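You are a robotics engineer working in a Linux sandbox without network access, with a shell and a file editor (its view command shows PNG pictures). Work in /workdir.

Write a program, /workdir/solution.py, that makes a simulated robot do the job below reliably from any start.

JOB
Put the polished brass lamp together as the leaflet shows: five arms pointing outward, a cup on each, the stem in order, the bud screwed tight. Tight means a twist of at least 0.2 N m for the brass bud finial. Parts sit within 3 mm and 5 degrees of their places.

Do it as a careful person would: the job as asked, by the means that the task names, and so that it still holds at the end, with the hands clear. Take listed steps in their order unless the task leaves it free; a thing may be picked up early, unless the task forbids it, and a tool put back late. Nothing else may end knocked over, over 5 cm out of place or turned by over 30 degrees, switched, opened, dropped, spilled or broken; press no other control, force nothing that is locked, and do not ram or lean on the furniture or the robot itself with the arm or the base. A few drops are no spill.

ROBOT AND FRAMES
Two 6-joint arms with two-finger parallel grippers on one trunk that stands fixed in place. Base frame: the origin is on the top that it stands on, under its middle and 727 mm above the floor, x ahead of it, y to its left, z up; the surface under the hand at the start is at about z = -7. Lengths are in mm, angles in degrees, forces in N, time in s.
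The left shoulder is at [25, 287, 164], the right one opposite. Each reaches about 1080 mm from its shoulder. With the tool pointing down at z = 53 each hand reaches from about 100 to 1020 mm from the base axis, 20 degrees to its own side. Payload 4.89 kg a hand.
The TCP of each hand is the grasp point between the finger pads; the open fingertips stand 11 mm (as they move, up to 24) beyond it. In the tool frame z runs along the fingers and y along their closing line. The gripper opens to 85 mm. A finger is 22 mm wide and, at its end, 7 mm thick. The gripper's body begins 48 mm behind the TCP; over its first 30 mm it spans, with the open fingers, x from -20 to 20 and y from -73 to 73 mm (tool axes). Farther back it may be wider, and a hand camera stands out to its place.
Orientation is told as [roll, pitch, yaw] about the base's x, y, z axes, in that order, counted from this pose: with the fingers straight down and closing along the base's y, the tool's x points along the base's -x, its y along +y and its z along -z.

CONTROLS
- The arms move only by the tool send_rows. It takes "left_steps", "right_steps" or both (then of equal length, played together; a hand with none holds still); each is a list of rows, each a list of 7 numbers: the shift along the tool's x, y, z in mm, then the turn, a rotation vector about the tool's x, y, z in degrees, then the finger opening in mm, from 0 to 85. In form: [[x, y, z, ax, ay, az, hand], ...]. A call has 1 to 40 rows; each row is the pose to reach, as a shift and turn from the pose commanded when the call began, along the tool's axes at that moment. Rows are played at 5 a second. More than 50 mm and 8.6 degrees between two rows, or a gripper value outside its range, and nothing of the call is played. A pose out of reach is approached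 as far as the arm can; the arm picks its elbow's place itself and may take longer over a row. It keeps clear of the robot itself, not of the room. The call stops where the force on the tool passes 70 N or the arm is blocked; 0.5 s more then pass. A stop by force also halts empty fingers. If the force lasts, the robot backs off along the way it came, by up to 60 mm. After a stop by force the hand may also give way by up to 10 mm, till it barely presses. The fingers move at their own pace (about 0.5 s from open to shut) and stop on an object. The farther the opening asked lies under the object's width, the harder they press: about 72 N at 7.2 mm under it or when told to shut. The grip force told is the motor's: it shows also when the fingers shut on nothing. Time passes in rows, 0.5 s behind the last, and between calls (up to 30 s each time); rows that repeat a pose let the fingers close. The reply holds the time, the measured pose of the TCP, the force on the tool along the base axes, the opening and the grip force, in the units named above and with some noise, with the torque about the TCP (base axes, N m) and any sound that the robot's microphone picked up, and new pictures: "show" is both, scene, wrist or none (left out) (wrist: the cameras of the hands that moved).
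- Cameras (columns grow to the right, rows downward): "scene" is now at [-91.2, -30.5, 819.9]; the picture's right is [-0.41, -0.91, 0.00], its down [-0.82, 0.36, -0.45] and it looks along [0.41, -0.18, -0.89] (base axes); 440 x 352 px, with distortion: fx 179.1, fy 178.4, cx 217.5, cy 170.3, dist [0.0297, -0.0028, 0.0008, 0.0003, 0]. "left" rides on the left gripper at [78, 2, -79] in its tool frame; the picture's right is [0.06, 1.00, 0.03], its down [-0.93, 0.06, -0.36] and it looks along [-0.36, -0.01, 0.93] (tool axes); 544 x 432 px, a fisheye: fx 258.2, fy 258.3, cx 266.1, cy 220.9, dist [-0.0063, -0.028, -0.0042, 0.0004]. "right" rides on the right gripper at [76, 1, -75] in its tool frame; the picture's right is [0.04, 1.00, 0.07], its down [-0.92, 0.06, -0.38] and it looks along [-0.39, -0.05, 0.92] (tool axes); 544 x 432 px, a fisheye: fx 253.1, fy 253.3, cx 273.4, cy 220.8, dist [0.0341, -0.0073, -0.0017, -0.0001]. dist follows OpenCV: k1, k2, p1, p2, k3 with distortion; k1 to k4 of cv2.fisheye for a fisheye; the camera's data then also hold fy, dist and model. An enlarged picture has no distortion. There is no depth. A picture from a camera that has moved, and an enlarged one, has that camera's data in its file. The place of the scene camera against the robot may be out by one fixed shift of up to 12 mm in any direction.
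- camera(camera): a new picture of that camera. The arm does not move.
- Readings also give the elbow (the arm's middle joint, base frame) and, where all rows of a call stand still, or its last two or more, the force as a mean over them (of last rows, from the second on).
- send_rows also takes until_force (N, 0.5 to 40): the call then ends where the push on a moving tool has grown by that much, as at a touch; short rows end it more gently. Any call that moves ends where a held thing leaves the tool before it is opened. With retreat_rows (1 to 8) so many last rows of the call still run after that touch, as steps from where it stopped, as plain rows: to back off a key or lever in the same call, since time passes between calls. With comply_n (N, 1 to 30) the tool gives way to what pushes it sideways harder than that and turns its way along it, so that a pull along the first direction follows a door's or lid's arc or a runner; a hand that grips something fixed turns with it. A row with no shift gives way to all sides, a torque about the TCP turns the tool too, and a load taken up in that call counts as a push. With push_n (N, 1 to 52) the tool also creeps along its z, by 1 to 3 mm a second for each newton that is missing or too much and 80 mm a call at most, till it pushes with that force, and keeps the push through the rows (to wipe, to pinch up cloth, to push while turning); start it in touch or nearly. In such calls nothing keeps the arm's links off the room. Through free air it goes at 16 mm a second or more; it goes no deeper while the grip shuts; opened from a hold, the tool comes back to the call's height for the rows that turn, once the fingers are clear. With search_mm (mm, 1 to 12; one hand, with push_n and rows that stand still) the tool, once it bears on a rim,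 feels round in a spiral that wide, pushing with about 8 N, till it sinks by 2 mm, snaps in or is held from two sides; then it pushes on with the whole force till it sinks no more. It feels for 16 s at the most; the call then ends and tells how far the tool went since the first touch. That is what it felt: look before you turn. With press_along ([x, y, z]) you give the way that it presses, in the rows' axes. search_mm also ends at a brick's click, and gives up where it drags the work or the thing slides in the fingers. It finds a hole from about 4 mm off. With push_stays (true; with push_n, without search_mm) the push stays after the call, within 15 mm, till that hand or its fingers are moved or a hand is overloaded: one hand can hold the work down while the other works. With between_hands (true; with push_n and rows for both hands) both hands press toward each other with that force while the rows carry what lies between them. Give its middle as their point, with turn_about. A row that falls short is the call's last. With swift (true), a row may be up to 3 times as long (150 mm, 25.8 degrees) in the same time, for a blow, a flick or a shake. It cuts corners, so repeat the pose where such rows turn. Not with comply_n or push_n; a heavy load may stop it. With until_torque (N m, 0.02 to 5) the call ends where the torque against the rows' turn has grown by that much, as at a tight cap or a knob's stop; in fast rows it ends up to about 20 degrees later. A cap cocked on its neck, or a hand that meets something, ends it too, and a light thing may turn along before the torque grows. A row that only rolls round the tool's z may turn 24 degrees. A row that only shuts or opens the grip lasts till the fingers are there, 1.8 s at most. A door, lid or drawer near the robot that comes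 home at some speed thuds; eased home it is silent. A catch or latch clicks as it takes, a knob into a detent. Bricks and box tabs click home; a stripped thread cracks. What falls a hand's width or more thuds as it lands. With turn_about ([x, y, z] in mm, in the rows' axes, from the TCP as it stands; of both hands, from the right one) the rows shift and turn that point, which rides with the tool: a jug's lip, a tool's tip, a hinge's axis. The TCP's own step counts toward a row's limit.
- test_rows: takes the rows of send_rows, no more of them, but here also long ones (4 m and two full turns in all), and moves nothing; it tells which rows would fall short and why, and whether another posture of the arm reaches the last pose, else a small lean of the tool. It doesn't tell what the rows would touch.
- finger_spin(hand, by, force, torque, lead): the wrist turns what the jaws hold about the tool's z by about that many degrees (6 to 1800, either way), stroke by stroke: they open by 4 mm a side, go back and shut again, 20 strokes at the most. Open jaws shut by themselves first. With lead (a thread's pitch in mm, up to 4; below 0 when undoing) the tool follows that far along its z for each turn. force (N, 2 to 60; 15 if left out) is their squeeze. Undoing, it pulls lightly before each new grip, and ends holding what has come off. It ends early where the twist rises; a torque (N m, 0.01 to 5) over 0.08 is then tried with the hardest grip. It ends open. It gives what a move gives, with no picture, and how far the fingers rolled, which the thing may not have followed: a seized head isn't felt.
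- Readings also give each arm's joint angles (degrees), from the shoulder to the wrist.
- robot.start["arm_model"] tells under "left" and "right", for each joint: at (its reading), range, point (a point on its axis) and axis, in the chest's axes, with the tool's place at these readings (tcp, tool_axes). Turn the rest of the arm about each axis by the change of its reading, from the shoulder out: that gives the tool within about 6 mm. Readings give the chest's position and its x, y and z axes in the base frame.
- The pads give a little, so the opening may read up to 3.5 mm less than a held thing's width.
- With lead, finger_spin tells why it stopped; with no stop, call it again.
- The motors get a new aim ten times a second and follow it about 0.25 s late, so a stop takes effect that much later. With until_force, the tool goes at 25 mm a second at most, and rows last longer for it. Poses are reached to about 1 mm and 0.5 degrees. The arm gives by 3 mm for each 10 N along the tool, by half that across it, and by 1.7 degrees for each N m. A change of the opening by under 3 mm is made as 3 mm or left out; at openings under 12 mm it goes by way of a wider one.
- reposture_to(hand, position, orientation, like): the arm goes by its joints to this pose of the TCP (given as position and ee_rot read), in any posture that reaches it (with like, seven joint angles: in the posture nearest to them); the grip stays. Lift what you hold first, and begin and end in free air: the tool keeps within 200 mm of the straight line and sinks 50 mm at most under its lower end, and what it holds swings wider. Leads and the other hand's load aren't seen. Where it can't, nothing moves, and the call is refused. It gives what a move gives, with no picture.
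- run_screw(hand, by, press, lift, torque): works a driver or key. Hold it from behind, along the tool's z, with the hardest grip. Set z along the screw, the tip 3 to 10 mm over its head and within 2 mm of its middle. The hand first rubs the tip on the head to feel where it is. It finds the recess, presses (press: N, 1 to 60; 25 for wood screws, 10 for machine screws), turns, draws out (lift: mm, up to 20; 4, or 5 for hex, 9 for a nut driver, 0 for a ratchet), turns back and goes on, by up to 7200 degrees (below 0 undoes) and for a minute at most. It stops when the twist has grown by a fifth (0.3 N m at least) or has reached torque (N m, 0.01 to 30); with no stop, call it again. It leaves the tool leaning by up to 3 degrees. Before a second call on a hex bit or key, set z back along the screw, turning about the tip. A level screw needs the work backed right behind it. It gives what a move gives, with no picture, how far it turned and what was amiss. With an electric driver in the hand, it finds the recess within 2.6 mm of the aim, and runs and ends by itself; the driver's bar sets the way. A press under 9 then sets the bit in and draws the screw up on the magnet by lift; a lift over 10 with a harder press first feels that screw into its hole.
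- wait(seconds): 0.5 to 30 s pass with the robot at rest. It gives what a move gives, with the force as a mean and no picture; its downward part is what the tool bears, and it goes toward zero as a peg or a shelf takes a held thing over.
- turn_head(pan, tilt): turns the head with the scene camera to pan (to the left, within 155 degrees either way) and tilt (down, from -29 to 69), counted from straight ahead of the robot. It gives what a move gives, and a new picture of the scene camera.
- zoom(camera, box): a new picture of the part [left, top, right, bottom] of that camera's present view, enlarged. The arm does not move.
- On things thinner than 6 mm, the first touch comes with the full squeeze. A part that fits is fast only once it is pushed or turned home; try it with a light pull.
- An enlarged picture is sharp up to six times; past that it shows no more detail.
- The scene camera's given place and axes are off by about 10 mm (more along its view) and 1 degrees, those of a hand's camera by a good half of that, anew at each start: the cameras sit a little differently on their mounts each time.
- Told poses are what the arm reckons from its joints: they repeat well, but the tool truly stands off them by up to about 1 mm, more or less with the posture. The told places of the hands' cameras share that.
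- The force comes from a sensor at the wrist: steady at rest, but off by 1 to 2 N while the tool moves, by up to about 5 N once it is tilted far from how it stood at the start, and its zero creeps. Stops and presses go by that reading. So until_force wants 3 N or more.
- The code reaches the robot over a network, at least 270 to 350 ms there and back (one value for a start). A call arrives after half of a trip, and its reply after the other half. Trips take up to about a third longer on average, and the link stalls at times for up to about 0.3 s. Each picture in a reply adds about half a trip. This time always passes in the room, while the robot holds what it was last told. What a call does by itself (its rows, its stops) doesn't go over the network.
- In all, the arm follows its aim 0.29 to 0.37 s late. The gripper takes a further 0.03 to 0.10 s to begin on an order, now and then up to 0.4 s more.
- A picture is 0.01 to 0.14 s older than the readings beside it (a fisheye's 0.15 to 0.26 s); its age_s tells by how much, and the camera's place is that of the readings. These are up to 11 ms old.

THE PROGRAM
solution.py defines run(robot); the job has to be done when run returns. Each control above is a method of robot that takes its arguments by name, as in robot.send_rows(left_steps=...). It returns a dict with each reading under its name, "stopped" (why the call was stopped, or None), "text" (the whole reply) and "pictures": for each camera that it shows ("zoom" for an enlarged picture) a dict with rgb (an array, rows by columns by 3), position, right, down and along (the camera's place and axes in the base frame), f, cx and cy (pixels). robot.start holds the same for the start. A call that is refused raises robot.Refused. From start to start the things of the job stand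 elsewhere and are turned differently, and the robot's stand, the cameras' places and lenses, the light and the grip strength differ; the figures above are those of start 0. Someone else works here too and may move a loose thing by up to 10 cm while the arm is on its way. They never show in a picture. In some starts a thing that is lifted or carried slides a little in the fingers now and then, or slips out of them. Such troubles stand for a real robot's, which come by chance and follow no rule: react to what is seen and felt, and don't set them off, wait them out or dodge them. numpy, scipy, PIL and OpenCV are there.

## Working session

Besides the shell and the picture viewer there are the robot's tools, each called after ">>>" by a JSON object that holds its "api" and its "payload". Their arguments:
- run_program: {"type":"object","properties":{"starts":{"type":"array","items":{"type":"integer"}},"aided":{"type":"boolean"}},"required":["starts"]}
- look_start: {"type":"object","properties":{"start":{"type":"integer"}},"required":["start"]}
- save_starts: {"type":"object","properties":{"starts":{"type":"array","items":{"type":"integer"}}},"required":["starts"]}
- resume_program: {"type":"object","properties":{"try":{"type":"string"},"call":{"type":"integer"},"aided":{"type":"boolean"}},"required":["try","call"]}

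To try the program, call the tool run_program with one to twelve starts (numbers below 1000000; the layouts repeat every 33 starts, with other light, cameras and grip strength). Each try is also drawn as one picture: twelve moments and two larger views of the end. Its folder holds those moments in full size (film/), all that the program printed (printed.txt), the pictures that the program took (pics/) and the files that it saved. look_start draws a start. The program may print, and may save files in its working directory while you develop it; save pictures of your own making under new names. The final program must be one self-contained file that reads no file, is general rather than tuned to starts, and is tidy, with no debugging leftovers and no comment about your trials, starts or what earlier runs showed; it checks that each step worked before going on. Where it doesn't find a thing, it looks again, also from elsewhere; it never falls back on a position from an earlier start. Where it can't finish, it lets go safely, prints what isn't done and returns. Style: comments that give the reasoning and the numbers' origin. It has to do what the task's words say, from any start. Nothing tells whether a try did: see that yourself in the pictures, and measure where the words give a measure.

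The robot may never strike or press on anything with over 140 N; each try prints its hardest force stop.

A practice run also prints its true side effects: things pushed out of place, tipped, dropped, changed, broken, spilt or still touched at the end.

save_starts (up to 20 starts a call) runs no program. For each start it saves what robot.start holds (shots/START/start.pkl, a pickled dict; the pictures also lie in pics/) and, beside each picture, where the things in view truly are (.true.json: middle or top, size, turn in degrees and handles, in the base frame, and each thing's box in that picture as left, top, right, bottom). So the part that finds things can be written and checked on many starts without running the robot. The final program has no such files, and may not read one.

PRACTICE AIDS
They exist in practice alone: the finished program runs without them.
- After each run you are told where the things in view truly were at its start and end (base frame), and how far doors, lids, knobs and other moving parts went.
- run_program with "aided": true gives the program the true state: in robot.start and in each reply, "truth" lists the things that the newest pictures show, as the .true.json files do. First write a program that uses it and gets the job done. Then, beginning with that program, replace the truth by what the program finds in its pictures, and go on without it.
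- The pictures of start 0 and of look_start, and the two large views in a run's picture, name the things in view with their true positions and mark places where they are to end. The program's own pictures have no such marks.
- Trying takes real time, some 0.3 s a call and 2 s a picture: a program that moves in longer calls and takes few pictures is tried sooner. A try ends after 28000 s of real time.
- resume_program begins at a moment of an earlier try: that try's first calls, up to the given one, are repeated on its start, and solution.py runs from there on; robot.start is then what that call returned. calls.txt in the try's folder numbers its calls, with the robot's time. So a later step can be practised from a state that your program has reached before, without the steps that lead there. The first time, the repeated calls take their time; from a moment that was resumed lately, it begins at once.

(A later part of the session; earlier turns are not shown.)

```bash
cd /workdir; cat src/70_lamp.py
```

```text
# ----------------------------------------------------------------------------
# The lamp.
# ----------------------------------------------------------------------------

SAG = pose(0.8 * UP, rot(2.3 * EY))   # a branch tips over its block's outer edge, by the play of its peg
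THREAD = 6.8     # mm that the bud stands over its seat before it is turned
LEAD = 1.25      # mm a turn: an M8 thread
TIGHT = 0.35     # N m: well over the 0.2 asked for, yet hardly enough to turn the lamp on the mat
# mm over its seat at which a part is let go. The bell and the column slide the rest, since the
# fingers would meet the branches with the one, and the palm would meet the rod with the other.
SLIDE = {BELL: 22, COLUMN: 7}
ELBOW_ROOM = 360   # mm from a shoulder's axis to the rod: the shoulder sweeps 223, the cups stand out 125


class Lamp:
    """The foot and the parts that are on it, by the number of their step."""

    STEPS = 5 * [BRANCH] + [*STEM, BUD] + 5 * [CUP]   # in the leaflet's order
    FIRST_CUP = STEPS.index(CUP)

    def __init__(self, rig, foot):
        self.rig, self.foot, self.parts = rig, foot, {}
        self.fetched = None   # a part in hand that is held as its seat requires
        # Sockets that face the rack are filled last, as their branches would hang over those still in it.
        to_rack = rig.bench[:3, 1] @ foot.T[:3, :3]
        self.turns = sorted(range(0, 360, 72), key=lambda turn: rot(turn * UP)[:, 0] @ to_rack)

    def loose(self, *shapes):
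        return [t for t in self.rig.things if t.shape in shapes and t not in self.parts.values()]

    def seat(self, step):
        """The pose of a step's part when it is home, and how far above that its guide begins."""
        shape = self.STEPS[step]
        if shape is BRANCH:
            return self.foot.T @ pose(axes=rot(self.turns[step] * UP)) @ pose((SOCKET_RING, 0, HUB_TOP)), PEG
        if shape is CUP:
            below = step - self.FIRST_CUP
            return (self.parts[below].T if below in self.parts else self.seat(below)[0]) @ pose(PIN), PIN_LENGTH
        height = HUB_TOP + sum(below.height for below in self.STEPS[5:step])
        return self.foot.T @ pose(height * UP), ROD_TOP - height

    def rest(self, step):
        """The pose that a step's part comes to rest in when it is let go on its guide."""
        return self.seat(step)[0] @ {BRANCH: SAG, BUD: pose(THREAD * UP)}.get(self.STEPS[step], np.eye(4))

    def move_to(self, T):
        """Notes that the foot, with all that is on it, stands at a pose."""
        change = T @ inv(self.foot.T)
        for thing in [self.foot, *self.parts.values()]:
            thing.T = change @ thing.T

    def find_again(self):
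        """Finds the whole lamp anew, in case it was moved or turned."""
        rig, foot, own = self.rig, self.foot, [self.foot, *self.parts.values()]
        marks = [(SOCKETS, np.eye(4))] + [(t.shape, inv(foot.T) @ t.T) for t in own if t.shape in (BRANCH, CUP)]

        def support(turn):   # of turns that look alike, the least is the likeliest
            return (1 - abs(turn) / 1000) * sum(
                edge_equations(view, shape, T @ pose(axes=rot(turn * UP)) @ at, 1.5)[3].sum() for shape, at in marks)

        for enough in (0.55, 0.52, 0.47, 0.42):   # a wrong place gets up to 0.4 of the support
            hub = apply(foot.T, 80 * UP)
            eyes = around(hub, [330, 400], [40, 50])
            if hand := rig.face(hub, eyes, rig.random.uniform(0, 150, len(eyes)), own):
                T, _ = fit_foot(hand.look(hub, 190, own), [foot.T], 115, (10, 10, 0.03, 0, 0, 0))
                view = hand.look(apply(T, 80 * UP), 130 if self.parts else 80, own)
                T = T @ pose(axes=rot(max(range(-180, 180, 2), key=support) * UP))
                view.blockers += [Thing(t.shape, T @ inv(foot.T) @ t.T) for t in own[1:]]
                T, seen = fit(FOOT, T, [view], FINE, (2, 2, 0.03, 0, 0, 1))
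                note("refound", view, best=("foot", T), moved=(T - foot.T)[:3, 3], share=share(seen))
                if share(seen) > enough:
                    return self.move_to(T)
        rig.wary = True
        raise Trouble("the lamp cannot be found again")

    def hemmed_in(self, things):
        """The loose parts that no hand could pick up if these things stood in place of the bare foot."""
        def can_take(part):
            pitches = [None] if part.shape is BRANCH else TO_STAND
            return any(way_to_take(hand, part, pitch, 1) for pitch in pitches for hand in self.rig.workers)

        near = [t for t in self.loose(*KIT) if not t.pegged and norm((t.T - things[0].T)[:2, 3]) < 260]
        with self.rig.without(self.foot, things):
            return [part for part in near if not can_take(part)]

    def clear_round(self, spot=None):
        """Moves away the loose parts that could not be picked up once the lamp stands whole, here or on a new spot."""
        there = np.eye(4) if spot is None else pose(spot - self.foot.T[:3, 3])
        whole = [Thing(FOOT, there @ self.foot.T, 4)]
        whole += [Thing(shape, there @ self.seat(step)[0], 4) for step, shape in enumerate(self.STEPS)]
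        for part in self.hemmed_in(whole):
            move_away(self.rig, part, lambda moved: whole[0].distance(moved.centre) > 100)

    def give_room(self):
        """Moves the bare foot along the mat if it stands so near a shoulder that the arm cannot work round it."""
        rig, foot, here = self.rig, self.foot, self.foot.T[:3, 3]

        def elbow_room(places):
            return np.min([norm((places - hand.shoulder.T[:3, 3])[..., :2]) for hand in rig.hands], 0)

        if elbow_room(here) > ELBOW_ROOM:
            return
        spots = apply(rig.bench, grid(np.arange(-80, 81, 10), np.arange(-570, -179, 10)).reshape(-1, 3))
        others = np.vstack([t.skin for t in rig.things if t is not foot]) * (1, 1, 0) + here * UP
        spots = spots[elbow_room(spots) > ELBOW_ROOM + 10]
        spots = [spot for spot in spots if segment_distance(others, here, spot).min() > 80]   # its radius is 68
        spots = sorted(spots, key=lambda spot: norm(spot - here) + 3 * max(150 - norm(others - spot).min(), 0))[:40]
        spots.sort(key=lambda spot: len(self.hemmed_in([Thing(FOOT, pose(spot), 8)])))
        for spot in spots:
            self.clear_round(spot)
            if any(self.carry_foot(hand, spot) for hand in rig.workers):
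                return
        print("The foot stands close to a shoulder and cannot be moved.")

    def carry_foot(self, hand, spot):
        """Carries the foot by its rod, just clear of the mat, where a slip does no harm. Tells whether it could."""
        foot, poses = self.foot, np.vstack([grasps(GRIPS[FOOT], self.foot.T, pitch) for pitch in (0, -20, 20)])
        take = hand.way_to(poses, 40, [None] * len(poses), 40, 3)
        if not take:
            return False
        lifted, there = pose(12 * UP) @ take.T, pose(spot - foot.T[:3, 3])
        path = [take.T, *hand.straight(there @ lifted, 10, lifted), pose(take.out) @ there @ take.T]
        q = joints_for(hand.side, np.array(path))
        if np.isnan(q).any() or hand.clearance(q, hand.obstacles(foot), 85)[0].min() < BERTH:
            return False
        hand.opening = take.opening
        hand.go([q[-1], q[0], take.q[-1]])
        self.measure(hand, 0)
        hand.way_out = hand.aim
        close_on(hand, foot, take.T, Thing(FOOT, inv(take.T) @ foot.T, grip=GRIPS[FOOT]))
        try:
            hand.move(lifted, 3)
            note("lifted", None, F=hand.read("ft_force"), z=(hand.T - take.T)[2, 3])
            hand.move(there @ lifted, 6)
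            hand.move(there @ take.T, 2)
        finally:
            foot.T, hand.held = pose((hand.T - take.T)[:3, 3] * (1, 1, 0)) @ foot.T, None
            self.rig.things.append(foot)
            hand.way_out = pose(take.out) @ hand.aim
            hand.grip(85)
        hand.withdraw()
        self.find_again()
        return True

    def measure(self, hand, step):
        """Measures the place for a step's part from where the hand is."""
        if self.STEPS[step] is CUP:
            base, point, size = self.parts[step - self.FIRST_CUP], PIN - 15 * EX, 40
            shifts, doubt = disc(9, 0.8), (1.5, 1.5, 0.2, 1, 1, 2)
        else:
            base, point, size = self.foot, 80 * UP, 80
            shifts, doubt = disc(6, 0.8), (2, 2, 0.1, 0, 0, 2 * (self.STEPS[step] is BRANCH))
        view = hand.look(apply(base.T, point), size, [base])
        T, support = refit(base.shape, base.T, view, shifts, doubt)
        moved = apply(T, point) - apply(base.T, point)
        note("lamp" if base is self.foot else "pin", view, best=(base.shape.name, T), moved=moved, share=share(support), n=len(support))
        # A wrong place gets up to 0.4 of the support, and brass before brass little more. A change has to be plain.
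        if share(support) > 0.4 + 0.015 * norm(moved):
            if base is self.foot:
                self.move_to(T)
            base.T = T
            return
        if len(support) > 30:   # else it is merely hidden from here
            self.find_again()
            raise Trouble("the lamp did not stand as was thought")

    def screw(self, step):
        """Turns the bud, which stands on the rod, down until the wrist feels it tight; failing that, off again."""
        rig, bud, grip = self.rig, self.parts[step], GRIPS[BUD]
        height = (bud.T - self.seat(step)[0])[2, 3]
        takes = [(take, hand) for hand in rig.workers if (take := way_to_take(hand, bud, 0, 1))]
        if not takes:
            raise NoWay("no hand gets over the bud")
        take, hand = min(takes, key=lambda pair: pair[0].cost)

        def place():   # the tool creeps up or down with each stroke, and must stay on the bud's widest ring
            bud.T = self.seat(step)[0] @ pose(np.clip(height, 0, THREAD) * UP)
            return grasps(grip, pose(bud.T[:3, 3] - 3 * UP), 0, [heading(-hand.aim[:, 0])])[0]

        def spin(way, **options):   # a call ends after about a minute, so each asks for no more than 2.5 turns
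            hand.move(place())
            reply = rig.call("finger_spin", hand=hand.side, by=way * 900, force=15, lead=way * LEAD, **options)
            note("spin", None, height=height, off=(hand.T - hand.aim)[:3, 3], rolled=reply["fingers rolled"], gap=hand.read("finger_gap"))
            hand.aim = hand.T
            return reply["stopped"] or "", height - way * LEAD * abs(reply["fingers rolled"]) / 360

        def pressed_twist():   # if the whole lamp turns along, a push of 20 N holds it on the mat
            hand.move(place())
            hand.grip(0)
            stopped = hand.send([hand.aim @ pose(axes=rot(max(turn, 0) * UP)) for turn in range(-16, 62, 2)],
                                push_n=20, until_torque=TIGHT)
            note("twist", None, stopped=stopped, M=hand.read("wrist_torque"), F=hand.read("ft_force"))
            hand.aim = hand.T
            hand.grip(grip.opening)
            return "torque" in (stopped or "")

        hand.opening = grip.opening
        hand.go(take.q)
        self.measure(hand, step)
        hand.way_out = hand.aim
        if hand.feel(hand.straight(place(), 5), 7) > 4.5:
            raise Trouble("the fingers met something over the bud")
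        for _ in range(4):
            stopped, height = spin(1, torque=TIGHT)
            if "rose to the torque" in stopped or stopped and height < 0:
                break
        if height < 2 and ("rose to the torque" in stopped or pressed_twist()):
            bud.T = self.seat(step)[0]
            return hand.withdraw()
        for _ in range(5):
            _, height = spin(-1)
            if abs(hand.read("finger_gap") - grip.width) < grip.slack:   # it ends holding what has come off
                rig.forget(self.parts.pop(step))
                self.fetched = hand.held = take.load
                hand.grip(0)
                break
        raise Trouble("the bud did not screw home")

    def search_guide(self, step):
        """Looks for a step's missing part along its guide, which it may have dropped onto."""
        rig, shape, entry = self.rig, self.STEPS[step], self.seat(step)[1]
        if step in self.parts or shape not in missing_parts(rig):
            return
        part = Thing(shape, self.rest(step))
        middle = part.centre + entry / 2 * UP
        eyes, costs = side_on(part) if shape is BRANCH else (around(middle, [300], [25, 40]), 0)
        for _ in range(2):
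            if hand := rig.face(middle, eyes, costs + rig.random.uniform(0, 300, len(eyes)), [self.foot]):
                view = hand.look(middle, shape.radius + entry / 2 + 20)
                T, support = refit(shape, part.T, view, np.outer(np.arange(0, entry + 3, 0.7), UP), (1, 1, 1, 2, 2, 2))
                note("guide", view, best=(shape.name, T), moved=(T - part.T)[:3, 3], share=share(support), n=len(support))
                if share(support) > 0.45:   # a bare guide gets up to 0.3 of the support
                    caught = norm((T - part.T)[:3, 3]) > 3
                    part.T = T if caught else part.T
                    if not caught or shape is BUD:   # which its thread holds on the rod
                        self.parts[step] = part
                    return rig.things.append(part)

    def inspect(self, hand, step):
        """Checks that a step's part sits in its place, first with any hand that has just put it there."""
        rig, part, seen_at = self.rig, self.parts[step], None
        shape, centre = part.shape, part.centre
        for attempt in range(3):
            if attempt or not hand or shape in (BRANCH, BUD):   # these two show their height only from the side
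                eyes, costs = side_on(part) if shape is BRANCH else (around(centre, [260], [30, 45]), 0)
                hand = rig.face(centre, eyes, costs + rig.random.uniform(0, 200 * attempt, len(eyes)), [part])
            if not hand:
                continue
            view = hand.look(centre, shape.radius + 20, [part])
            T, support = refit(shape, part.T, view, np.outer(np.arange(0, 18, 0.7), UP), (1, 1, 1, 2, 2, 2))
            note("placed", view, best=(shape.name, T), moved=(T - part.T)[:3, 3], share=share(support), n=len(support))
            if share(support) > 0.48:
                # Its guide leaves it no play sideways, so what counts is its height and its lean.
                if abs((T - part.T)[2, 3]) < 2.6 and norm((T - part.T)[:2, 3]) < 4 and angle(T[:3, 2], part.axis) < 4:
                    return
                seen_at = T
        if seen_at is not None:
            part.T = seen_at
            if shape is not BUD:   # it counts as loose again
                del self.parts[step]
            raise Trouble(f"the {shape.name} sits badly")
        rig.lose(self.parts.pop(step))
        missing = missing_parts(rig)[shape]
        survey(rig, 6)
        self.search_guide(step)
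        if missing_parts(rig)[shape] < missing:
            raise Trouble(f"the {shape.name} was not seen where it was let go")
        print(f"The {shape.name} was felt going home but cannot be made out there.")
        rig.things.append(part)
        self.parts[step] = part

    def put_on(self, step):
        rig, shape, (seat, entry) = self.rig, self.STEPS[step], self.seat(step)
        hand = next((hand for hand in rig.hands if hand.held), None)
        if step not in self.parts:   # else it is on its guide already
            short = THREAD if shape is BUD else SLIDE.get(shape, 0)
            goal, rise = seat @ pose(short * UP), entry - short + 28
            if not hand:
                hand = fetch(self, shape, goal, rise)
                self.fetched = hand.held
            put = bring(hand, goal, rise)
            self.measure(hand, step)
            lower_onto(hand, self.seat(step)[0] @ pose(short * UP), entry - short, shape not in SLIDE)
            self.parts[step] = let_go(hand, put, self.rest(step))
            hand.withdraw()
        if shape is BUD:
            self.screw(step)
            self.find_again()   # the twist may have turned the lamp
        self.inspect(hand, step)

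    def persist(self, job, step=None):
        """Does a job, such as a step, and after trouble tries it other ways."""
        rig, shape = self.rig, None if step is None else self.STEPS[step]
        rig.wary = False
        for hand in rig.hands:
            hand.dead_ends = []
        for attempt in range(14):
            rig.whim, kept, self.fetched = 60 * min(attempt, 5), self.fetched, None   # it gets one more try in hand
            try:
                for hand in rig.hands:
                    hand.withdraw()
                    if hand.held and hand.held is not kept:
                        put_aside(hand)
                if rig.lost_at is not None or missing_parts(rig)[shape] and not self.loose(shape):
                    rig.call("wait", seconds=3)   # for what has fallen to settle
                    if shape:
                        self.search_guide(step)
                    survey(rig, 16 if attempt < 5 else 5)
                    if shape is BRANCH and attempt < 3:
                        self.clear_round()
                return job()
            except Trouble as trouble:
                print(f"Trouble: {trouble}.")
        raise Trouble("it failed too often")

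    def build(self):
        self.persist(partial(survey, self.rig, 24))
        self.persist(self.give_room)
        self.persist(self.clear_round)
        for step in range(len(self.STEPS)):
            self.persist(partial(self.put_on, step), step)

    def stand_back(self):
        """Puts down anything that is still in hand, and takes both hands well away from the lamp."""
        whole = Shape("lamp", [Tube(self.foot.T[:3, 3], apply(self.foot.T, 200 * UP), 125)])
        for hand in self.rig.hands:
            for _ in range(3):
                with contextlib.suppress(Trouble):
                    hand.withdraw()
                    if hand.held:
                        put_aside(hand)
                    hand.park(whole, 100)


def run(robot):
    rig, lamp = Rig(robot), None
    try:
        for attempt in range(4):
            try:
                lamp = lamp or Lamp(rig, get_bearings(rig, attempt > 1))
            except Trouble as trouble:
                print(f"Trouble: {trouble}.")
        if not lamp:
            raise Trouble("the workplace cannot be made out")
        lamp.build()
        print("The lamp is together.")
    except Trouble as trouble:
        left = [shape.name for step, shape in enumerate(Lamp.STEPS) if not lamp or step not in lamp.parts]
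        print(f"Giving up, as {trouble}. Not put on: {', '.join(left) or 'nothing, but the last check failed'}.")
    if lamp:
        lamp.stand_back()
```

```bash
cd /workdir; cat src/30_body.py; cat dev/t52.py
```

```text
# ----------------------------------------------------------------------------
# The robot's body. Lengths are those of robot.start["arm_model"] for the right
# arm; the left one is its mirror image.
# ----------------------------------------------------------------------------

SHOULDER = np.array([60.0, -420.0, 164.1])
UPPER_ARM, FOREARM, SIDE_STEP, WRIST, TOOL_LENGTH = 425.0, 392.0, 134.0, 100.0, 242.0
MIRROR = {"right": np.eye(4), "left": np.diag([1.0, -1, 1, 1])}
# The joints' ranges, less a reserve, and short of the stretched elbow and the aligned wrist.
JOINT_LOW, JOINT_HIGH = np.array([[-165, -90, 14, -61, 16, -170], [165, 107, 156, 268, 164, 170]], float)


def balls(a, b, radius):
    """A row of overlapping balls from a to b."""
    count = int(np.ceil(norm(np.subtract(b, a)) / (0.9 * radius))) + 1
    return np.c_[np.linspace(a, b, count), np.full(count, float(radius))]


def both_sides(rows):
    return np.vstack([rows, rows * (1, -1, 1, 1)])


# Balls round each link in its own frame. The arm's girths are those at which it touches things, which is
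# well outside its tubes and hubs. The farther out a link, the more is added: 10 mm at the wrist, 2 on the hand.
LINKS = [np.vstack([balls((0, 0, -15), (0, 0, 15), 80), balls((0, 68, 10), (0, 135, 0), 80)]),
         np.vstack([balls((0, 136, 30), (0, 136, 55), 86), balls((0, 138, 110), (0, 138, 340), 58),
                    balls((0, 115, 406), (0, 155, 406), 91)]),
         np.vstack([balls((0, 15, 0), (0, 15, 30), 84), balls((0, 7, 70), (0, 7, 392), 72),
                    balls((0, 60, 392), (0, 100, 392), 52)]),
         balls((-20, 0, 0), (60, 0, 0), 52),
         np.vstack([balls((0, 0, -262), (0, 0, -160), 50), balls((0, 0, -135), (0, 0, -115), 43),
                    balls((0, -20, -86), (0, 20, -86), 26),                                     # palm
                    *(balls((x, -18, -58), (x, 18, -58), 11) for x in (-11, 0, 11)),
                    balls((48, 0, -112), (60, 0, -106), 17), balls((72, 0, -97), (88, 0, -95), 23),   # camera
                    both_sides(balls((-41, 8, -93), (-41, 8, -108), 17))])]                     # cable box


def fingertip(opening):
    """How far the fingertips stand beyond the TCP: they swing on links 57 mm long."""
    return np.sqrt(57.0 ** 2 - (opening / 2 - 5) ** 2) - 32.5


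def finger_balls(opening):
    y, z = opening / 2, fingertip(opening)
    across = [(11, y + dy, z, 0) for dy in (0, 7.5)]                                 # the tip's corners
    across += [(7.5, y + 3.8, z - dz, 3.8) for dz in np.linspace(3.8, 34, 6)]        # pad
    across += [(3, y + 9.5, z - 11, 5.5), (3, y + 11, z - 21, 6.5), (5, y + 14, z - 33, 8),   # its back
               (6, y + 22, z - 49, 11), (13, y + 7.5, z - 45, 7.5)]                  # knuckles
    across += [(12, y + 7.5 + t * (5.7 - y), z - 45 - t * (z + 32.5), 9) for t in (0.25, 0.5, 0.75)]
    across += [(4, y + 25 + t * (35 - y), z - 51 - t * (z + 29), 13) for t in (0.33, 0.67, 1)]
    return both_sides(np.array([(x, y, z, r) for half, y, z, r in across
                                for x in np.linspace(-half, half, 2 if half < 7 else 3)]))


def link_frames(side, q):
    """The frames of the five LINKS for joint angles q (..., 6); the last is the tool's."""
    def turn(axis, by, at=(0, 0, 0)):
        return pose(at, rot(np.multiply.outer(by.ravel(), axis)).reshape(by.shape + (3, 3)))

    q = np.moveaxis(q, -1, 0)
    frames = [turn(UP, q[0], SHOULDER)]
    for joint in (turn(EY, q[1]), turn(EY, q[2], UPPER_ARM * UP), turn(EY, -q[3], (0, SIDE_STEP, FOREARM)),
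                  turn(EX, 90 - q[4], WRIST * EX) @ pose(axes=DOWN) @ turn(UP, q[5], TOOL_LENGTH * UP)):
        frames.append(frames[-1] @ joint)
    frames = [MIRROR[side] @ frame for frame in frames]
    return frames[:-1] + [frames[-1] @ MIRROR[side]]


def joints_for(side, T):
    """Joint angles for tool poses, with the elbow up as at the start; NaN where out of reach."""
    T = MIRROR[side] @ T @ MIRROR[side]
    along = T[..., :3, 2]
    wrist = T[..., :3, 3] - TOOL_LENGTH * along - SHOULDER
    ahead = np.sqrt(np.maximum(wrist[..., 0] ** 2 + wrist[..., 1] ** 2 - SIDE_STEP ** 2, 0))
    pan = np.arctan2(wrist[..., 1], wrist[..., 0]) - np.arctan2(SIDE_STEP, ahead)
    forward = np.stack([np.cos(pan), np.sin(pan), 0 * pan], -1)
    sideways = np.einsum("...i,...ij", np.cross(UP, forward), T[..., :3, :3])   # in the tool's axes
    pitch = np.arctan2(-np.sum(along * forward, -1), -along[..., 2])
    x, z = ahead - WRIST * np.cos(pitch), wrist[..., 2] + WRIST * np.sin(pitch)
    elbow = np.arccos(np.clip((x * x + z * z - UPPER_ARM ** 2 - FOREARM ** 2) / (2 * UPPER_ARM * FOREARM), -1, 1))
    lift = np.arctan2(x, z) - np.arctan2(FOREARM * np.sin(elbow), UPPER_ARM + FOREARM * np.cos(elbow))
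    q = np.degrees(np.stack([(pan + np.pi) % (2 * np.pi) - np.pi, lift, elbow, lift + elbow - pitch,
                             np.arccos(np.clip(sideways[..., 2], -1, 1)),
                             np.arctan2(sideways[..., 0], sideways[..., 1])], -1))
    # With the wrist nearly over the shoulder, the first joint would whip round.
    reached = np.all((q >= JOINT_LOW) & (q <= JOINT_HIGH), -1) & (ahead > 60)
    return np.where(reached[..., None], q, np.nan)


def carried(frames, rows):
    """Balls that ride on a frame, or on each of a stack of frames."""
    centres = rows[:, :3] @ np.swapaxes(frames[..., :3, :3], -1, -2) + frames[..., None, :3, 3]
    return np.concatenate([centres, np.broadcast_to(rows[:, 3:], centres.shape[:-1] + (1,))], -1)


# What stands fixed in the base frame: the arms' pedestals and the scene camera's mast.
TRUNK = Thing(Shape("trunk", [Tube((0, 0, 0), (0, 0, 45), 50), Block((-115, -35, 70), (78, 35, 110)),
                              Tube((0, 0, 100), (-105, 0, 550), 28), Tube((-105, 0, 550), (-160, 0, 800), 36),
                              Tube((-170, 0, 840), (-110, 0, 830), 85)]), margin=4)
PEDESTAL = Shape("pedestal", [Tube((0, 0, 40), (0, 0, 50), 96)])
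PEDESTALS = {side: Thing(PEDESTAL, pose(apply(MIRROR[side], SHOULDER * (1, 1, 0))), 3) for side in HANDS}
from replay import *
import lamp as M
M.note=lambda *a,**k:None
run='052_start13222'
rig=rig_at(run,60)
for h in rig.hands: h.held=None
cup=min([t for t in rig.things if t.shape is CUP],key=lambda t:norm(t.centre-(52,82,7)));print(cup.centre,cup.axis,into(rig.bench,cup.centre),'radius',CUP.radius)
for berth in (1,-2,-5):
    print(berth,[(pitch,h.side[0],round(t.cost)) for pitch in (*TO_STAND,*TO_LAY,None) for h in rig.hands if (t:=way_to_take(h,cup,pitch,berth))])
grip=Grip((0,0,0),2*CUP.radius,6,2*CUP.radius-12)
R=[]
for h in rig.hands:
  for lean in range(-50,51,10):
    for turn in range(0,360,5):
        T=grasps(grip,pose(cup.centre),lean,[turn]);q=joints_for(h.side,T)
        if np.isnan(q).any(): continue
        c={t.shape.name:round(float(min(h.clearance(q,[t],op)[0].min() for op in (grip.opening,40))),1) for t in h.obstacles(cup)+[h.other.shoulder] if t.distance(cup.centre)<500}
        R.append((min(c.values()),h.side,lean,turn,{k:v for k,v in c.items() if v<6}))
for r in sorted(R,key=lambda r:-r[0])[:14]: print(r)
L=load(run);ims=[]
for i in (33,34):
    e=L[i]
    if 'pic' in e: ims.append(cv2.resize(cv2.imdecode(e['pic']['rgb'],1)[...,::-1] if e['pic']['rgb'].ndim<3 else e['pic']['rgb'][...,::-1],(450,450)))
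for e in L[200:]:
    if 'pic' in e and e['tag']=='recognise' and norm(e['place']-cup.centre)<40 and len(ims)<3: ims.append(cv2.resize(cv2.imdecode(e['pic']['rgb'],1)[...,::-1] if e['pic']['rgb'].ndim<3 else e['pic']['rgb'][...,::-1],(450,450)))
cv2.imwrite('../pics/m0.png',np.hstack(ims))
```

```bash
cd /workdir; cat src/40_rig.py
```

```text
# ----------------------------------------------------------------------------
# The workplace, and moving in it. The robot keeps clear only of itself, so
# every way is checked here against the furniture and all that has been seen.
# ----------------------------------------------------------------------------

# The furniture is told in the bench frame, which is found from the mat: its origin lies
# in the mat's top, x runs across the mat to the back wall. Measured on rectified pictures.
MAT = Block((-150, -640, -9), (150, 180, 0))
TABLE = Block((-400, -1400, -80), (400, 545, -9))
RACK, HOLE_PITCH = Block((-135, -53, 0), (135, -27, 35)), 56


def furniture(bench):
    def slope(name, foot, lean, low, high, margin):
        return Thing(Shape(name, [Block(low, high)]), bench @ pose(foot, rot(lean * EY)), margin)

    walls = [Block((400, -2000, -800), (900, 1000, 2000)), Block((-1200, -2000, -800), (-750, 1000, 2000)),
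             Block((-1200, 545, -800), (900, 1000, 2000)), Block((-1200, -2000, -800), (900, -1400, 2000)),
             Block((-300, -1190, -9), (-80, -860, 35))]   # the last is a crumpled shirt
    return [Thing(Shape("table", [TABLE, MAT]), bench), Thing(Shape("rack", [RACK]), bench),
            slope("leaflet", (175, 0, -9), 19.4, (0, -100, 0), (200, 325, 320), 10),
            Thing(Shape("walls", walls), bench, 20),
            Thing(Shape("shelves", [Block((60, -1400, 772), (400, 545, 2000))]), bench, 8),
            slope("brackets", (400, 0, 590), -56.6, (0, -1400, 0), (200, 545, 300), 5)]


HEADROOM = 66    # mm over the mat: ways between places pass above any loose part, seen or not
BERTH = 12       # mm kept from everything on those ways
LEVERS = np.array([10, 10, 10, 6, 5, 2.5])   # mm that the hand moves for a degree of each joint, about
ROW_SHIFT, ROW_TURN = 46, 8                  # just under what one row may move
GIVE = 0.3                                   # mm that the arm yields to a newton along the tool


def strain(q):
    """A cost for joint angles within 30 degrees of their limits."""
    return 3 * np.maximum(30 - np.minimum(q - JOINT_LOW, JOINT_HIGH - q), 0).sum(-1)


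def around(point, distances, elevations, headings=range(0, 360, 30)):
    """Places to look at a point from."""
    return np.array([point + d * rot(h * UP) @ rot(-e * EY) @ EX
                     for d in distances for e in elevations for h in headings])


# A straight way between a tool pose T and free air: `out` is the shift, q the joint angles along it.
Way = collections.namedtuple("Way", "cost T out q load opening")


class Trouble(Exception):
    """A step did not work out."""


class NoWay(Trouble):
    """An arm cannot get there."""


class Rig:
    """The robot with what it knows of its surroundings."""

    def __init__(self, robot):
        self.robot, self.reading = robot, robot.start
        self.bench, self.room, self.things, self.holes = np.eye(4), [], [], {}   # `holes` are the rack's
        self.headroom = ROD_TOP + 10   # until it is known where the rod stands
        self.hands = [Hand(self, side) for side in HANDS]
        self.hands[0].other, self.hands[1].other = self.hands[::-1]
        self.workers = list(self.hands)   # a hand whose camera cannot be calibrated only makes room
        self.random, self.whim = np.random.default_rng(0), 0   # `whim` shuffles the costs, to try a step another way
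        self.lost_at = None               # where a part went missing
        self.wary = False                 # after an unforeseen touch, every way is gone slowly and by feel
        self.hunches = []                 # branches that were seen only faintly, and from where

    def call(self, control, **arguments):
        try:
            reply = getattr(self.robot, control)(**arguments)
        except self.robot.Refused as refusal:
            raise Trouble(f"{control} was refused: {refusal}") from None
        if "left_position" in reply:
            self.reading = reply
        return reply

    def set_bench(self, bench, doubt=0):
        self.bench, self.room = bench, furniture(bench)
        for thing in self.room[1:]:
            thing.margin += doubt

    def mark_hole(self, branch):
        """Notes the hole that a branch stands in, if it is one of the rack's, so that a branch can be put back."""
        mouth = apply(branch.T, -PEG / 2 * UP) + PEG / 2 * UP
        if branch.pegged and self.room[1].distance(mouth) < 3:
            self.holes[round(into(self.bench, mouth)[0] / HOLE_PITCH)] = pose(mouth, axes_along(UP, branch.T[:3, 0]))

    def forget(self, part):
        self.things = [t for t in self.things if t is not part]

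    def lose(self, part):
        self.forget(part)
        self.lost_at = part.centre

    def whims(self, count):
        return self.random.uniform(0, self.whim, count)

    @contextlib.contextmanager
    def without(self, part, but_with=()):
        """For planning ahead, to when a part has been picked up or others have been put on."""
        things, self.things = self.things, [t for t in self.things if t is not part] + list(but_with)
        try:
            yield
        finally:
            self.things = things

    def face(self, point, eyes, costs=0, but=(), hands=None, beside=False):
        """Brings the camera that gets there best to one of the eyes. Gives its hand, or None.

        The other arm makes room, unless the camera is to stand `beside` it.
        """
        options = [(*hand.vantage(point, eyes, costs, but, beside), hand) for hand in hands or self.workers]
        for _, q, hand in sorted(options, key=lambda option: option[0]):
            with contextlib.suppress(NoWay):
                if q is not None:
                    if beside:
                        hand.travel(q)
                    else:
                        hand.go([q])
                    return hand
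        return None

    def zoom(self, camera, whole, point, radius):
        """An enlarged picture of a ball round a point. `whole` is the camera's present view."""
        off = whole.project(point) - whole.middle
        middle = np.clip(whole.middle + unit(off) * min(norm(off), whole.focal[0]), 0, whole.size)
        half = max(radius * whole.scale(point), whole.size[0] / 12)   # no more detail past six times
        box = np.clip([middle - half, middle + half], 0, whole.size) - whole.middle
        corner = np.abs(box).max(0)
        corner *= min(1, 1.15 * whole.focal[0] / norm(corner))   # a fisheye has no rays far out in its black corners
        box = np.clip(box, -corner, corner) + whole.middle
        return self.call("zoom", camera=camera, box=box.round().astype(int).ravel().tolist())["pictures"]["zoom"]


class Hand:
    def __init__(self, rig, side):
        self.rig, self.side, self.other = rig, side, None
        self.aim, self.opening = self.T, 85.0   # as last commanded
        self.held = None                        # a Thing in the tool's frame
        self.way_out = None                     # while the tool is down among things: the pose that it came from
        self.trail = []                         # the corners of its last way, which is likely to lead back too
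        self.dead_ends = []                     # joint angles that no way was found to during this step
        self.lens = rig.reading["pictures"][side]
        self.camera, self.mount = inv(self.T) @ View(self.lens).told, np.eye(4)
        self.shoulder = Thing(Shape("shoulder", [Tube((0, 0, -15), (0, 0, 200), 93)]),
                              pose(apply(MIRROR[side], SHOULDER)))

    def read(self, name):
        return np.array(self.rig.reading[f"{self.side}_{name}"], float)

    @property
    def T(self):
        return pose(self.read("position"),
                    Rotation.from_euler("xyz", self.read("ee_rot"), degrees=True).as_matrix() @ DOWN)

    @property
    def q(self):
        return np.delete(self.read("joint angles"), 2)   # the third reading is no real joint

    # --- Clearance

    def links(self, q, opening, load):
        """The balls round each link for joint angles. The last link has the fingers, and any balls in `load`."""
        tool = np.vstack([LINKS[-1], finger_balls(opening), *load])
        return [carried(f, rows) for f, rows in zip(link_frames(self.side, q), LINKS[:-1] + [tool])]

    def body(self, q=None, count=len(LINKS), load=None):
        """So many links of this arm as an obstacle, as it stands or at all the given joint angles."""
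        load = load or self.held
        round_load = [np.r_[load.centre, load.shape.radius]] if load else []
        links = self.links(self.q if q is None else q, self.opening, round_load)
        return Thing(Shape("robot arm", [Balls(np.concatenate(links[:count], -2).reshape(-1, 4))]), margin=8)

    def obstacles(self, *but):
        return [t for t in self.rig.room + self.rig.things if t not in but] + [TRUNK, PEDESTALS[self.other.side]]

    def clearance(self, q, obstacles, opening, held=None):
        """For each row of joint angles: the least gap to the obstacles and to the arm itself
        (gaps over 60 mm count as 60), and the height of the lowest point over the mat."""
        if held:
            opening = max(opening, held.grip.width)
        links = self.links(q, opening, [np.insert(held.skin, 3, held.margin, 1)] if held else [])
        body, outer = np.concatenate(links, 1), np.concatenate(links[2:], 1)
        least = np.full(len(q), 60.0)
        for thing, rows in [(t, body) for t in obstacles] + [(PEDESTALS[self.side], outer)]:
            near = norm(rows[..., :3] - thing.centre) - rows[..., 3] < thing.shape.radius + thing.margin + 60
            if near.any():
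                gaps = np.full(near.shape, 60.0)
                gaps[near] = thing.distance(rows[near][:, :3]) - rows[near][:, 3]
                least = np.minimum(least, gaps.min(1))
        for i, (inner, hand) in enumerate(zip(np.concatenate(links[:3], 1), links[-1][:, 4:])):
            # The robot stops its hand about 6 mm from its own arm. That gap is well known, so it counts threefold.
            least[i] = min(least[i], 3 * (cdist(inner[:, :3], hand[:, :3]) - inner[:, 3:] - hand[:, 3] - 6).min())
        return least, (outer[..., 2] - outer[..., 3]).min(1) - self.rig.bench[2, 3]

    def leeway(self, q, obstacles, opening, held=None):
        """Clearance for ways between places, which also keep the headroom."""
        least, lowest = self.clearance(q, obstacles, opening, held)
        return np.minimum(least, lowest - self.rig.headroom)

    def is_posture(self, q):
        """For each row of joint angles: whether it is how the arm would reach that tool pose."""
        return norm(joints_for(self.side, link_frames(self.side, q)[-1]) - q) < 1

    def can_swing(self, q):
        """For each row of joint angles: whether the shoulder, which stands far out, can turn that far."""
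        pans = np.arange(JOINT_LOW[0], JOINT_HIGH[0], 3)
        rows = self.links(np.outer(pans, np.eye(6)[0]), 85, [])[0]
        gaps = np.min([(t.distance(rows[..., :3]) - rows[..., 3]).min(1) for t in self.obstacles()], 0)
        barred = pans[gaps < min(BERTH, np.interp(self.q[0], pans, gaps) - 3)]
        return ~np.any((q[:, :1] - barred) * (self.q[0] - barred) < 0, 1)

    def way_to(self, poses, opening, loads, rise, berth, part=None):
        """The cheapest Way to one of the tool poses that keeps `berth` mm from all but the ground, or None.

        `loads` are the part in the frame of each pose. The way leads straight up, by `rise` at least;
        if it is to pick up a `part` that stands in no hole, it may lead back along the fingers instead.
        """
        q = joints_for(self.side, poses)
        crowding = np.maximum(450 - self.other.shoulder.distance(poses[:, :3, 3] - 200 * poses[:, :3, 2]), 0)
        # Level jaws are best, on a hand that comes from above.
        askew = 200 * np.abs(poses[:, 2, 1]) + 3 * np.maximum(angle(poses[:, :3, 2], -UP) - 45, 0)
        costs = askew + strain(q) + 0.03 * norm((q - self.q) * LEVERS) + 0.3 * crowding + self.rig.whims(len(q))
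        costs[~self.can_swing(q)] = np.inf
        order = np.argsort(costs)[:np.isfinite(costs).sum()]
        if not len(order):
            return None
        ground = self.rig.room[:2 if part and part.pegged else 1]   # the table, and the rack
        others = self.obstacles(part, *ground) + [self.other.shoulder]
        gaps = [self.clearance(q[order], ground, gap)[0] for gap in (opening, min(opening - 11, 40))]
        order = order[np.min(gaps, 0) > min(berth, 0.3)]   # the fingers reach farther as they shut
        lengths, best = np.r_[0:30:7.5, 30:rise + 200:15], None
        for i, slant in itertools.product(order, range(2 if part and not part.pegged else 1)):
            if best and costs[i] + 30 * slant >= best.cost or self.clearance(q[[i]], others, opening)[0] < berth:
                continue
            out = -poses[i, :3, 2] if slant else UP
            line = joints_for(self.side, pose(np.outer(lengths, out)) @ poses[i])
            line = line[:np.argmax(np.r_[np.isnan(line[:, 0]), True])]
            room = self.leeway(line, self.obstacles() + [self.other.shoulder], opening, loads[i])
            free = np.flatnonzero((room > BERTH) & (lengths[:len(line)] >= rise))
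            if not len(free):
                continue
            line = line[:free[0] + 1]
            least = self.clearance(line, others, opening)[0].min()
            if part:   # it may start in touch with a neighbour, but must not be lifted into anything
                gaps = self.clearance(line, others, opening, loads[i])[0]
                least = min(least, 3 * (gaps.min() - min(gaps[0], 0)) + 6,
                            3 * self.clearance(line, [part], opening)[0].min() + 3)   # the fingers may graze it
            # A free pose may lie in a pocket. After a vain search for a way there, any other pose comes first.
            vain = sum(norm((end - line[-1]) * LEVERS) < 150 for end in self.dead_ends)
            cost = costs[i] + 30 * slant + 1.5 * max(12 - least, 0) ** 2 + 1000 * vain
            if least > berth and (not best or cost < best.cost):
                best = Way(cost, poses[i], lengths[free[0]] * out, line, loads[i], opening)
        return best

    # --- Moving

    def send(self, poses, **options):
        """Plays tool poses as rows. Gives why it was stopped, or None."""
        for first in range(0, len(poses), 40):
            steps = inv(self.aim) @ np.array(poses[first:first + 40])
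            rows = np.c_[steps[:, :3, 3], rotvec(steps[:, :3, :3]), np.full(len(steps), self.opening)]
            reply = self.rig.call("send_rows", **{f"{self.side}_steps": rows.round(3).tolist()}, **options)
            # What the links touch, the wrist cannot feel; only the reply's text tells of it.
            stopped = reply["stopped"] or ("leant on something" if "leant on" in reply["text"] else None)
            self.aim = self.T if stopped else self.aim @ steps[-1]
            if self.held and (self.read("finger_gap") < 3 or "left the tool" in (stopped or "")):
                raise Trouble(f"the {self.give_up_load().shape.name} slipped out of the fingers")
            if stopped:
                return stopped
        return None

    def follow(self, poses):
        """Plays poses that are expected to touch nothing, and checks the arrival."""
        way = np.array([self.aim, *self.straight(poses[0], ROW_SHIFT), *poses[1:], poses[-1]])   # it lags by a row
        stopped = self.send(way[1:], **({"until_force": 20} if self.rig.wary else {}))
        if stopped:
            self.rig.wary = True
            if self.way_out is None:
                self.way_out = way[max(norm((way - self.T)[:, :3, 3]).argmin() - 1, 0)]
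            raise Trouble(f"the {self.side} arm {stopped}")
        # Rows count from the commanded pose, which is not told. The tool sticks up to 0.5 mm off
        # it, so a reading corrects the reckoning only in part, unless the two are far apart.
        off = inv(self.aim) @ self.T
        off = np.r_[off[:3, 3], rotvec(off[:3, :3])]
        self.aim = self.T if norm(off) > 1.5 else nudge(self.aim, 0.25 * off)
        if norm(off) > 15:
            self.rig.wary = True
            raise Trouble(f"the {self.side} arm fell short")

    def straight(self, goal, step, start=None):
        """Poses on the straight way to a goal, at most `step` mm apart."""
        start = self.aim if start is None else start
        way = inv(start) @ goal
        shift, turn = way[:3, 3], rotvec(way[:3, :3])
        share = np.linspace(0, 1, 2 + int(max(norm(shift) / step, norm(turn) / ROW_TURN)))[1:, None]
        return list(start @ pose(share * shift, rot(share * turn)))

    def move(self, goal, step=30):
        self.follow(self.straight(goal, step))

    def feel(self, poses, force):
        """Plays poses on a straight line until the tool meets so many newtons. Gives the mm left to go."""
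        goal, along = poses[-1], unit(poses[-1][:3, 3] - self.aim[:3, 3])
        stopped = self.send(poses, until_force=force)
        short = (goal - self.T)[:3, 3] @ along
        if "as much as was asked" in (stopped or ""):   # the commanded pose then stays on the line
            self.aim = pose(-short * along) @ goal
        elif not stopped and short > 2 + GIVE * force:
            self.aim = self.T
            raise Trouble(f"the {self.side} arm fell short")
        return short

    def withdraw(self):
        """Feels its way back into free air, unless it is there."""
        start, goal, self.way_out = self.aim, self.way_out, None
        if goal is None or norm(way := (goal - start)[:3, 3]) < 5:
            return
        if norm(way[:2]) < 8 < way[2]:   # straight up, off any guide
            way[:2] = 0
        if self.feel(self.straight(pose(way) @ start, 5), 15) > 8:
            self.rig.wary = True
            if self.held:   # the part is stuck, so it is left where it was
                self.way_out = goal
                self.feel(self.straight(start, 3), 30)
                self.give_up_load()
            raise Trouble(f"the {self.side} hand caught on something")

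    def grip(self, opening):
        self.opening = float(opening)
        self.send([self.aim])
        return float(self.read("finger_gap"))

    def give_up_load(self):
        """Opens the fingers on the spot. Gives the part that they held, which then has to be found anew."""
        lost, self.held, self.rig.lost_at = self.held, None, self.T[:3, 3]
        self.grip(lost.grip.opening - 2)
        return lost

    def route(self, goal):
        """Corners of a free way in joint space: trees grown from both ends, then cut short."""
        start, obstacles, random = self.q, self.obstacles() + [self.other.body()], self.rig.random
        ends = np.array([start, goal])
        cramped = self.leeway(ends, obstacles, self.opening, self.held)

        def free_part(a, b):
            q = np.linspace(a, b, 2 + int(norm((b - a) * LEVERS) / BERTH))[1:]
            # Close to an end that is cramped itself, it is enough to gain room.
            needed = np.minimum((cramped - 3 + 0.1 * cdist(q * LEVERS, ends * LEVERS)).min(1), BERTH)
            free = self.leeway(q, obstacles, self.opening, self.held) >= needed
            free &= self.is_posture(q) | (norm((q - start) * LEVERS) < 60)
            return q[:np.argmin(np.r_[free, False])], free.all()

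        def grow(tree, target):
            branch = min(tree, key=lambda b: norm((b[-1] - target) * LEVERS))
            q, reached = free_part(branch[-1], target)
            if reached or len(q) > 4:
                tree.append(branch + [target if reached else q[-3]])
            return reached

        trees, trail = ([[start]], [[goal]]), self.trail[:-1]
        for attempt in range(400):
            one, two = trees[attempt % 2], trees[1 - attempt % 2]
            if trail and attempt > 20 and one is trees[0]:
                grow(one, trail.pop())
            elif attempt:
                spread = min(60 + 6 * attempt, 500)   # try small detours first, upward ones above all
                detour = (random.normal(size=6) - (0, 0.7, 0.7, 0.8, 0, 0)) * spread / LEVERS
                grow(one, np.clip(start + random.random() * (goal - start) + detour, JOINT_LOW, JOINT_HIGH))
            if grow(two, one[-1][-1]):
                break
        else:
            self.dead_ends.append(goal)
            raise NoWay(f"no free way for the {self.side} arm")
        corners = trees[0][-1] + trees[1][-1][-2::-1]
        for _ in range(2 * (len(corners) > 2)):   # once from either end
            rest = [q for a, b in zip(corners, corners[1:]) for q in np.linspace(a, b, 4)[1:]]
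            corners = corners[:1]
            while rest:
                far = next((i for i in range(len(rest) - 1, 0, -1) if free_part(corners[-1], rest[i])[1]), 0)
                corners, rest = corners + [rest[far]], rest[far + 1:]
            corners.reverse()
        return corners

    def travel(self, goal):
        """Goes to joint angles by a free way."""
        if norm((goal - self.q) * LEVERS) < 3:
            return
        self.trail, self.way_out = self.route(goal), None
        for a, b in zip(self.trail, self.trail[1:]):   # a call for each leg, as the arm would cut the corners
            fine = link_frames(self.side, np.linspace(a, b, 1000))[-1]
            steps = inv(fine[:-1]) @ fine[1:]
            rows = np.cumsum(np.maximum(norm(steps[:, :3, 3]) / ROW_SHIFT, norm(rotvec(steps[:, :3, :3])) / ROW_TURN))
            marks = np.linspace(0, rows[-1], 2 + int(rows[-1]))[1:-1]
            self.follow([*fine[np.searchsorted(rows, marks)], fine[-1]])

    def park(self, shape, gap):
        """Moves this arm well away from a shape, unless it is `gap` mm clear of it already."""
        def room(q):
            return self.clearance(q, [Thing(shape, margin=150)], self.opening, self.held)[0] + 150

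        if room(self.q[None])[0] > gap:
            return
        # Either the tool points down from a more or less folded arm, or the arm shifts aside, or it stands up.
        folds = itertools.product(range(-150, 151, 15), range(-60, 16, 15), (45, 65, 90, 110, 125, 140))
        parks = np.vstack([[(pan, lift, elbow, lift + elbow, 90, 0) for pan, lift, elbow in folds],
                           self.q + self.rig.random.normal(size=(150, 6)) * (20, 20, 20, 15, 10, 20),
                           self.rig.random.uniform((-150, -12, 20, 0, 45, 0), (150, 8, 90, 180, 135, 0), (300, 6))])
        obstacles = self.obstacles() + [self.other.body()]
        parks = parks[self.is_posture(parks) & self.can_swing(parks)]
        parks = parks[np.minimum(self.leeway(parks, obstacles, self.opening, self.held), room(parks) + 3) > BERTH]
        costs = 0.15 * norm((parks - self.q) * LEVERS) + strain(parks) - room(parks) + self.rig.whims(len(parks))
        costs += np.maximum(link_frames(self.side, parks)[3][:, 2, 3] - 700, 0)   # up by the shelves, ways are narrow
        for q in parks[np.argsort(costs)[:24:8]]:
            with contextlib.suppress(NoWay):
                return self.travel(q)
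        raise NoWay(f"the {self.side} arm cannot make room")

    def go(self, q, load=None):
        """Has the other arm make room for a row of joint angles and any load to come, and goes to the last of them."""
        work = [q[0], q[len(q) // 2], q[-1]]
        try:
            self.other.park(self.body(np.array([*np.linspace(self.q, q[-1], 6)[1:-1], *work]), load=load).shape, 45)
        except NoWay:   # then this arm gets out of its way first, and goes round it
            with contextlib.suppress(NoWay):
                self.park(self.other.body().shape, 100)
            self.other.park(self.body(np.array(work), load=load).shape, 45)
        self.travel(q[-1])

    # --- Looking

    def gripper(self, with_camera=True):
        """The hand as it hides things."""
        gap = float(self.read("finger_gap"))
        pads = [Block((-11.5, y, fingertip(gap) - 38), (11.5, y + 8, fingertip(gap) + 0.5))
                for y in (gap / 2, -gap / 2 - 8)]
        rows = np.vstack([finger_balls(gap), LINKS[-1][(LINKS[-1][:, 0] == 0) | with_camera]])
        return Thing(Shape("gripper", pads + [Balls(rows)]), self.T)

    def vantage(self, point, eyes, costs, but, beside):
        """The cheapest (cost, joint angles) that put the camera at one of `eyes`, facing a point."""
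        costs = costs + np.zeros(len(eyes))
        probes = point + np.vstack([np.zeros(3), 15 * np.eye(3)[:2], -15 * np.eye(3)[:2]])
        walls = [t for t in self.obstacles(*but) if t is not self.rig.room[0]] + [PEDESTALS[self.side]]
        obstacles = self.obstacles() + [self.other.shoulder]
        if beside:
            walls += [self.other.gripper(), self.other.body(count=4)]
            obstacles.append(Thing(self.other.body().shape, margin=50))   # which leaves that arm room to work
        costs += [600 * np.any([t.hides(eye, probes) for t in walls if t.distance(point) > 0], 0).mean()
                  for eye in eyes]
        # The point is kept 10 degrees over the picture's middle, away from the fingers.
        rolls = pose(axes=rot(np.outer(np.arange(0, 360, 30), UP)) @ rot(-10 * EX)) @ inv(self.camera @ self.mount)
        q = joints_for(self.side, np.concatenate([pose(eye, axes_along(point - eye)) @ rolls for eye in eyes]))
        costs = np.repeat(costs, len(rolls)) + 0.25 * norm((q - self.q) * LEVERS) + strain(q)
        costs[~self.can_swing(q)] = np.inf
        order = np.argsort(costs)[:np.isfinite(costs).sum()]
        for some in (order[i:i + 30] for i in range(0, len(order), 30)):
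            for i in some[self.leeway(q[some], obstacles, self.opening, self.held) > BERTH]:
                if not self.body(q[i], 4).hides(eyes[i // len(rolls)], point[None])[0]:
                    return costs[i], q[i]
        return np.inf, None

    def look(self, point=None, radius=None, but=()):
        """The camera's whole view, or an enlarged one of a ball round a point."""
        if point is None:
            picture = self.rig.call("camera", camera=self.side)["pictures"][self.side]
        else:
            whole = View(self.lens)
            whole.T = self.T @ self.camera @ self.mount
            picture = self.rig.zoom(self.side, whole, point, radius)
        blockers = [Thing(t.shape, t.T) for t in self.rig.things + self.rig.room[1:3] if t not in but]
        for hand in self.rig.hands:
            blockers += [hand.gripper(hand is not self), hand.body(count=4), PEDESTALS[hand.side]]
            if hand.held and hand.held not in but:
                blockers.append(Thing(hand.held.shape, hand.T @ hand.held.T, 1))
        return View(picture, self.mount, blockers + [TRUNK])
```

```bash
cd /workdir; cat src/*.py > dev/lamp.py; cd dev; time python3 t52.py; cat ed.py; cat mm.sh
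```

```text
[53.11 82.03  7.47] [-0.89 -0.1   0.45] [-174.72  -26.63    6.65] radius 23.853720883753127
1 []
-2 [(65, 'r', 238), (None, 'r', 324)]
-5 [(65, 'r', 238), (75, 'r', 251), (90, 'r', 408), (-90, 'r', 523), (70, 'r', 229), (-70, 'r', 240), (None, 'l', 528), (None, 'r', 324)]
(1.4, 'left', -10, 225, {'table': 1.4, 'rack': 2.7, 'trunk': 3.6})
(1.4, 'right', -10, 225, {'table': 1.4, 'rack': 2.7, 'foot': 5.8, 'trunk': 3.6})
(0.7, 'left', -20, 215, {'table': 5.0, 'rack': 0.7, 'trunk': 3.8})
(0.7, 'left', 20, 35, {'table': 5.0, 'rack': 0.7, 'trunk': 3.8})
(-0.1, 'left', -20, 220, {'table': 2.3, 'rack': -0.1})
(-0.1, 'left', 20, 40, {'table': 2.3, 'rack': -0.1, 'trunk': 2.0})
(-0.1, 'right', -40, 310, {'table': -0.1, 'rack': 4.7, 'trunk': -0.0})
(-0.1, 'right', 40, 130, {'table': -0.1, 'rack': 4.7, 'trunk': -0.0})
(-0.3, 'right', -20, 220, {'table': 2.3, 'rack': -0.1, 'foot': -0.3})
(-0.3, 'right', 20, 40, {'table': 2.3, 'rack': -0.1, 'foot': -0.3, 'trunk': 2.0})
(-0.4, 'right', -50, 310, {'table': -0.4, 'trunk': 2.3})
(-0.4, 'right', -50, 315, {'table': -0.4, 'trunk': 0.3})
(-0.4, 'right', 50, 130, {'table': -0.4, 'trunk': 2.3})
(-0.4, 'right', 50, 135, {'table': -0.4, 'trunk': 0.3})
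def sub(f,a,b):
    f='/workdir/src/'+{'0':'00_head','1':'10_shapes','2':'20_vision','3':'30_body','4':'40_rig','5':'50_find','6':'60_work','7':'70_lamp'}[str(f)]+'.py'
    s=open(f).read(); assert s.count(a)==1,(f,a,s.count(a)); open(f,'w').write(s.replace(a,b))
def between(f,a,b,new):
    """replace from the start of a up to (not including) b"""
    f='/workdir/src/'+{'0':'00_head','1':'10_shapes','2':'20_vision','3':'30_body','4':'40_rig','5':'50_find','6':'60_work','7':'70_lamp'}[str(f)]+'.py'
    s=open(f).read(); assert s.count(a)==1,(f,a,s.count(a)); i=s.index(a); j=s.index(b,i+1) if b else len(s); open(f,'w').write(s[:i]+new+s[j:])
export OMP_NUM_THREADS=1 OPENBLAS_NUM_THREADS=1; cd /workdir; v=$1; shift
echo $@ | tr ' ' '\n' | xargs -P2 -I{} timeout 500 python3 dev/m3.py $v {} 2>&1 | cut -c1-700
real	0m24.183s
user	0m24.151s
sys	0m0.128s
```

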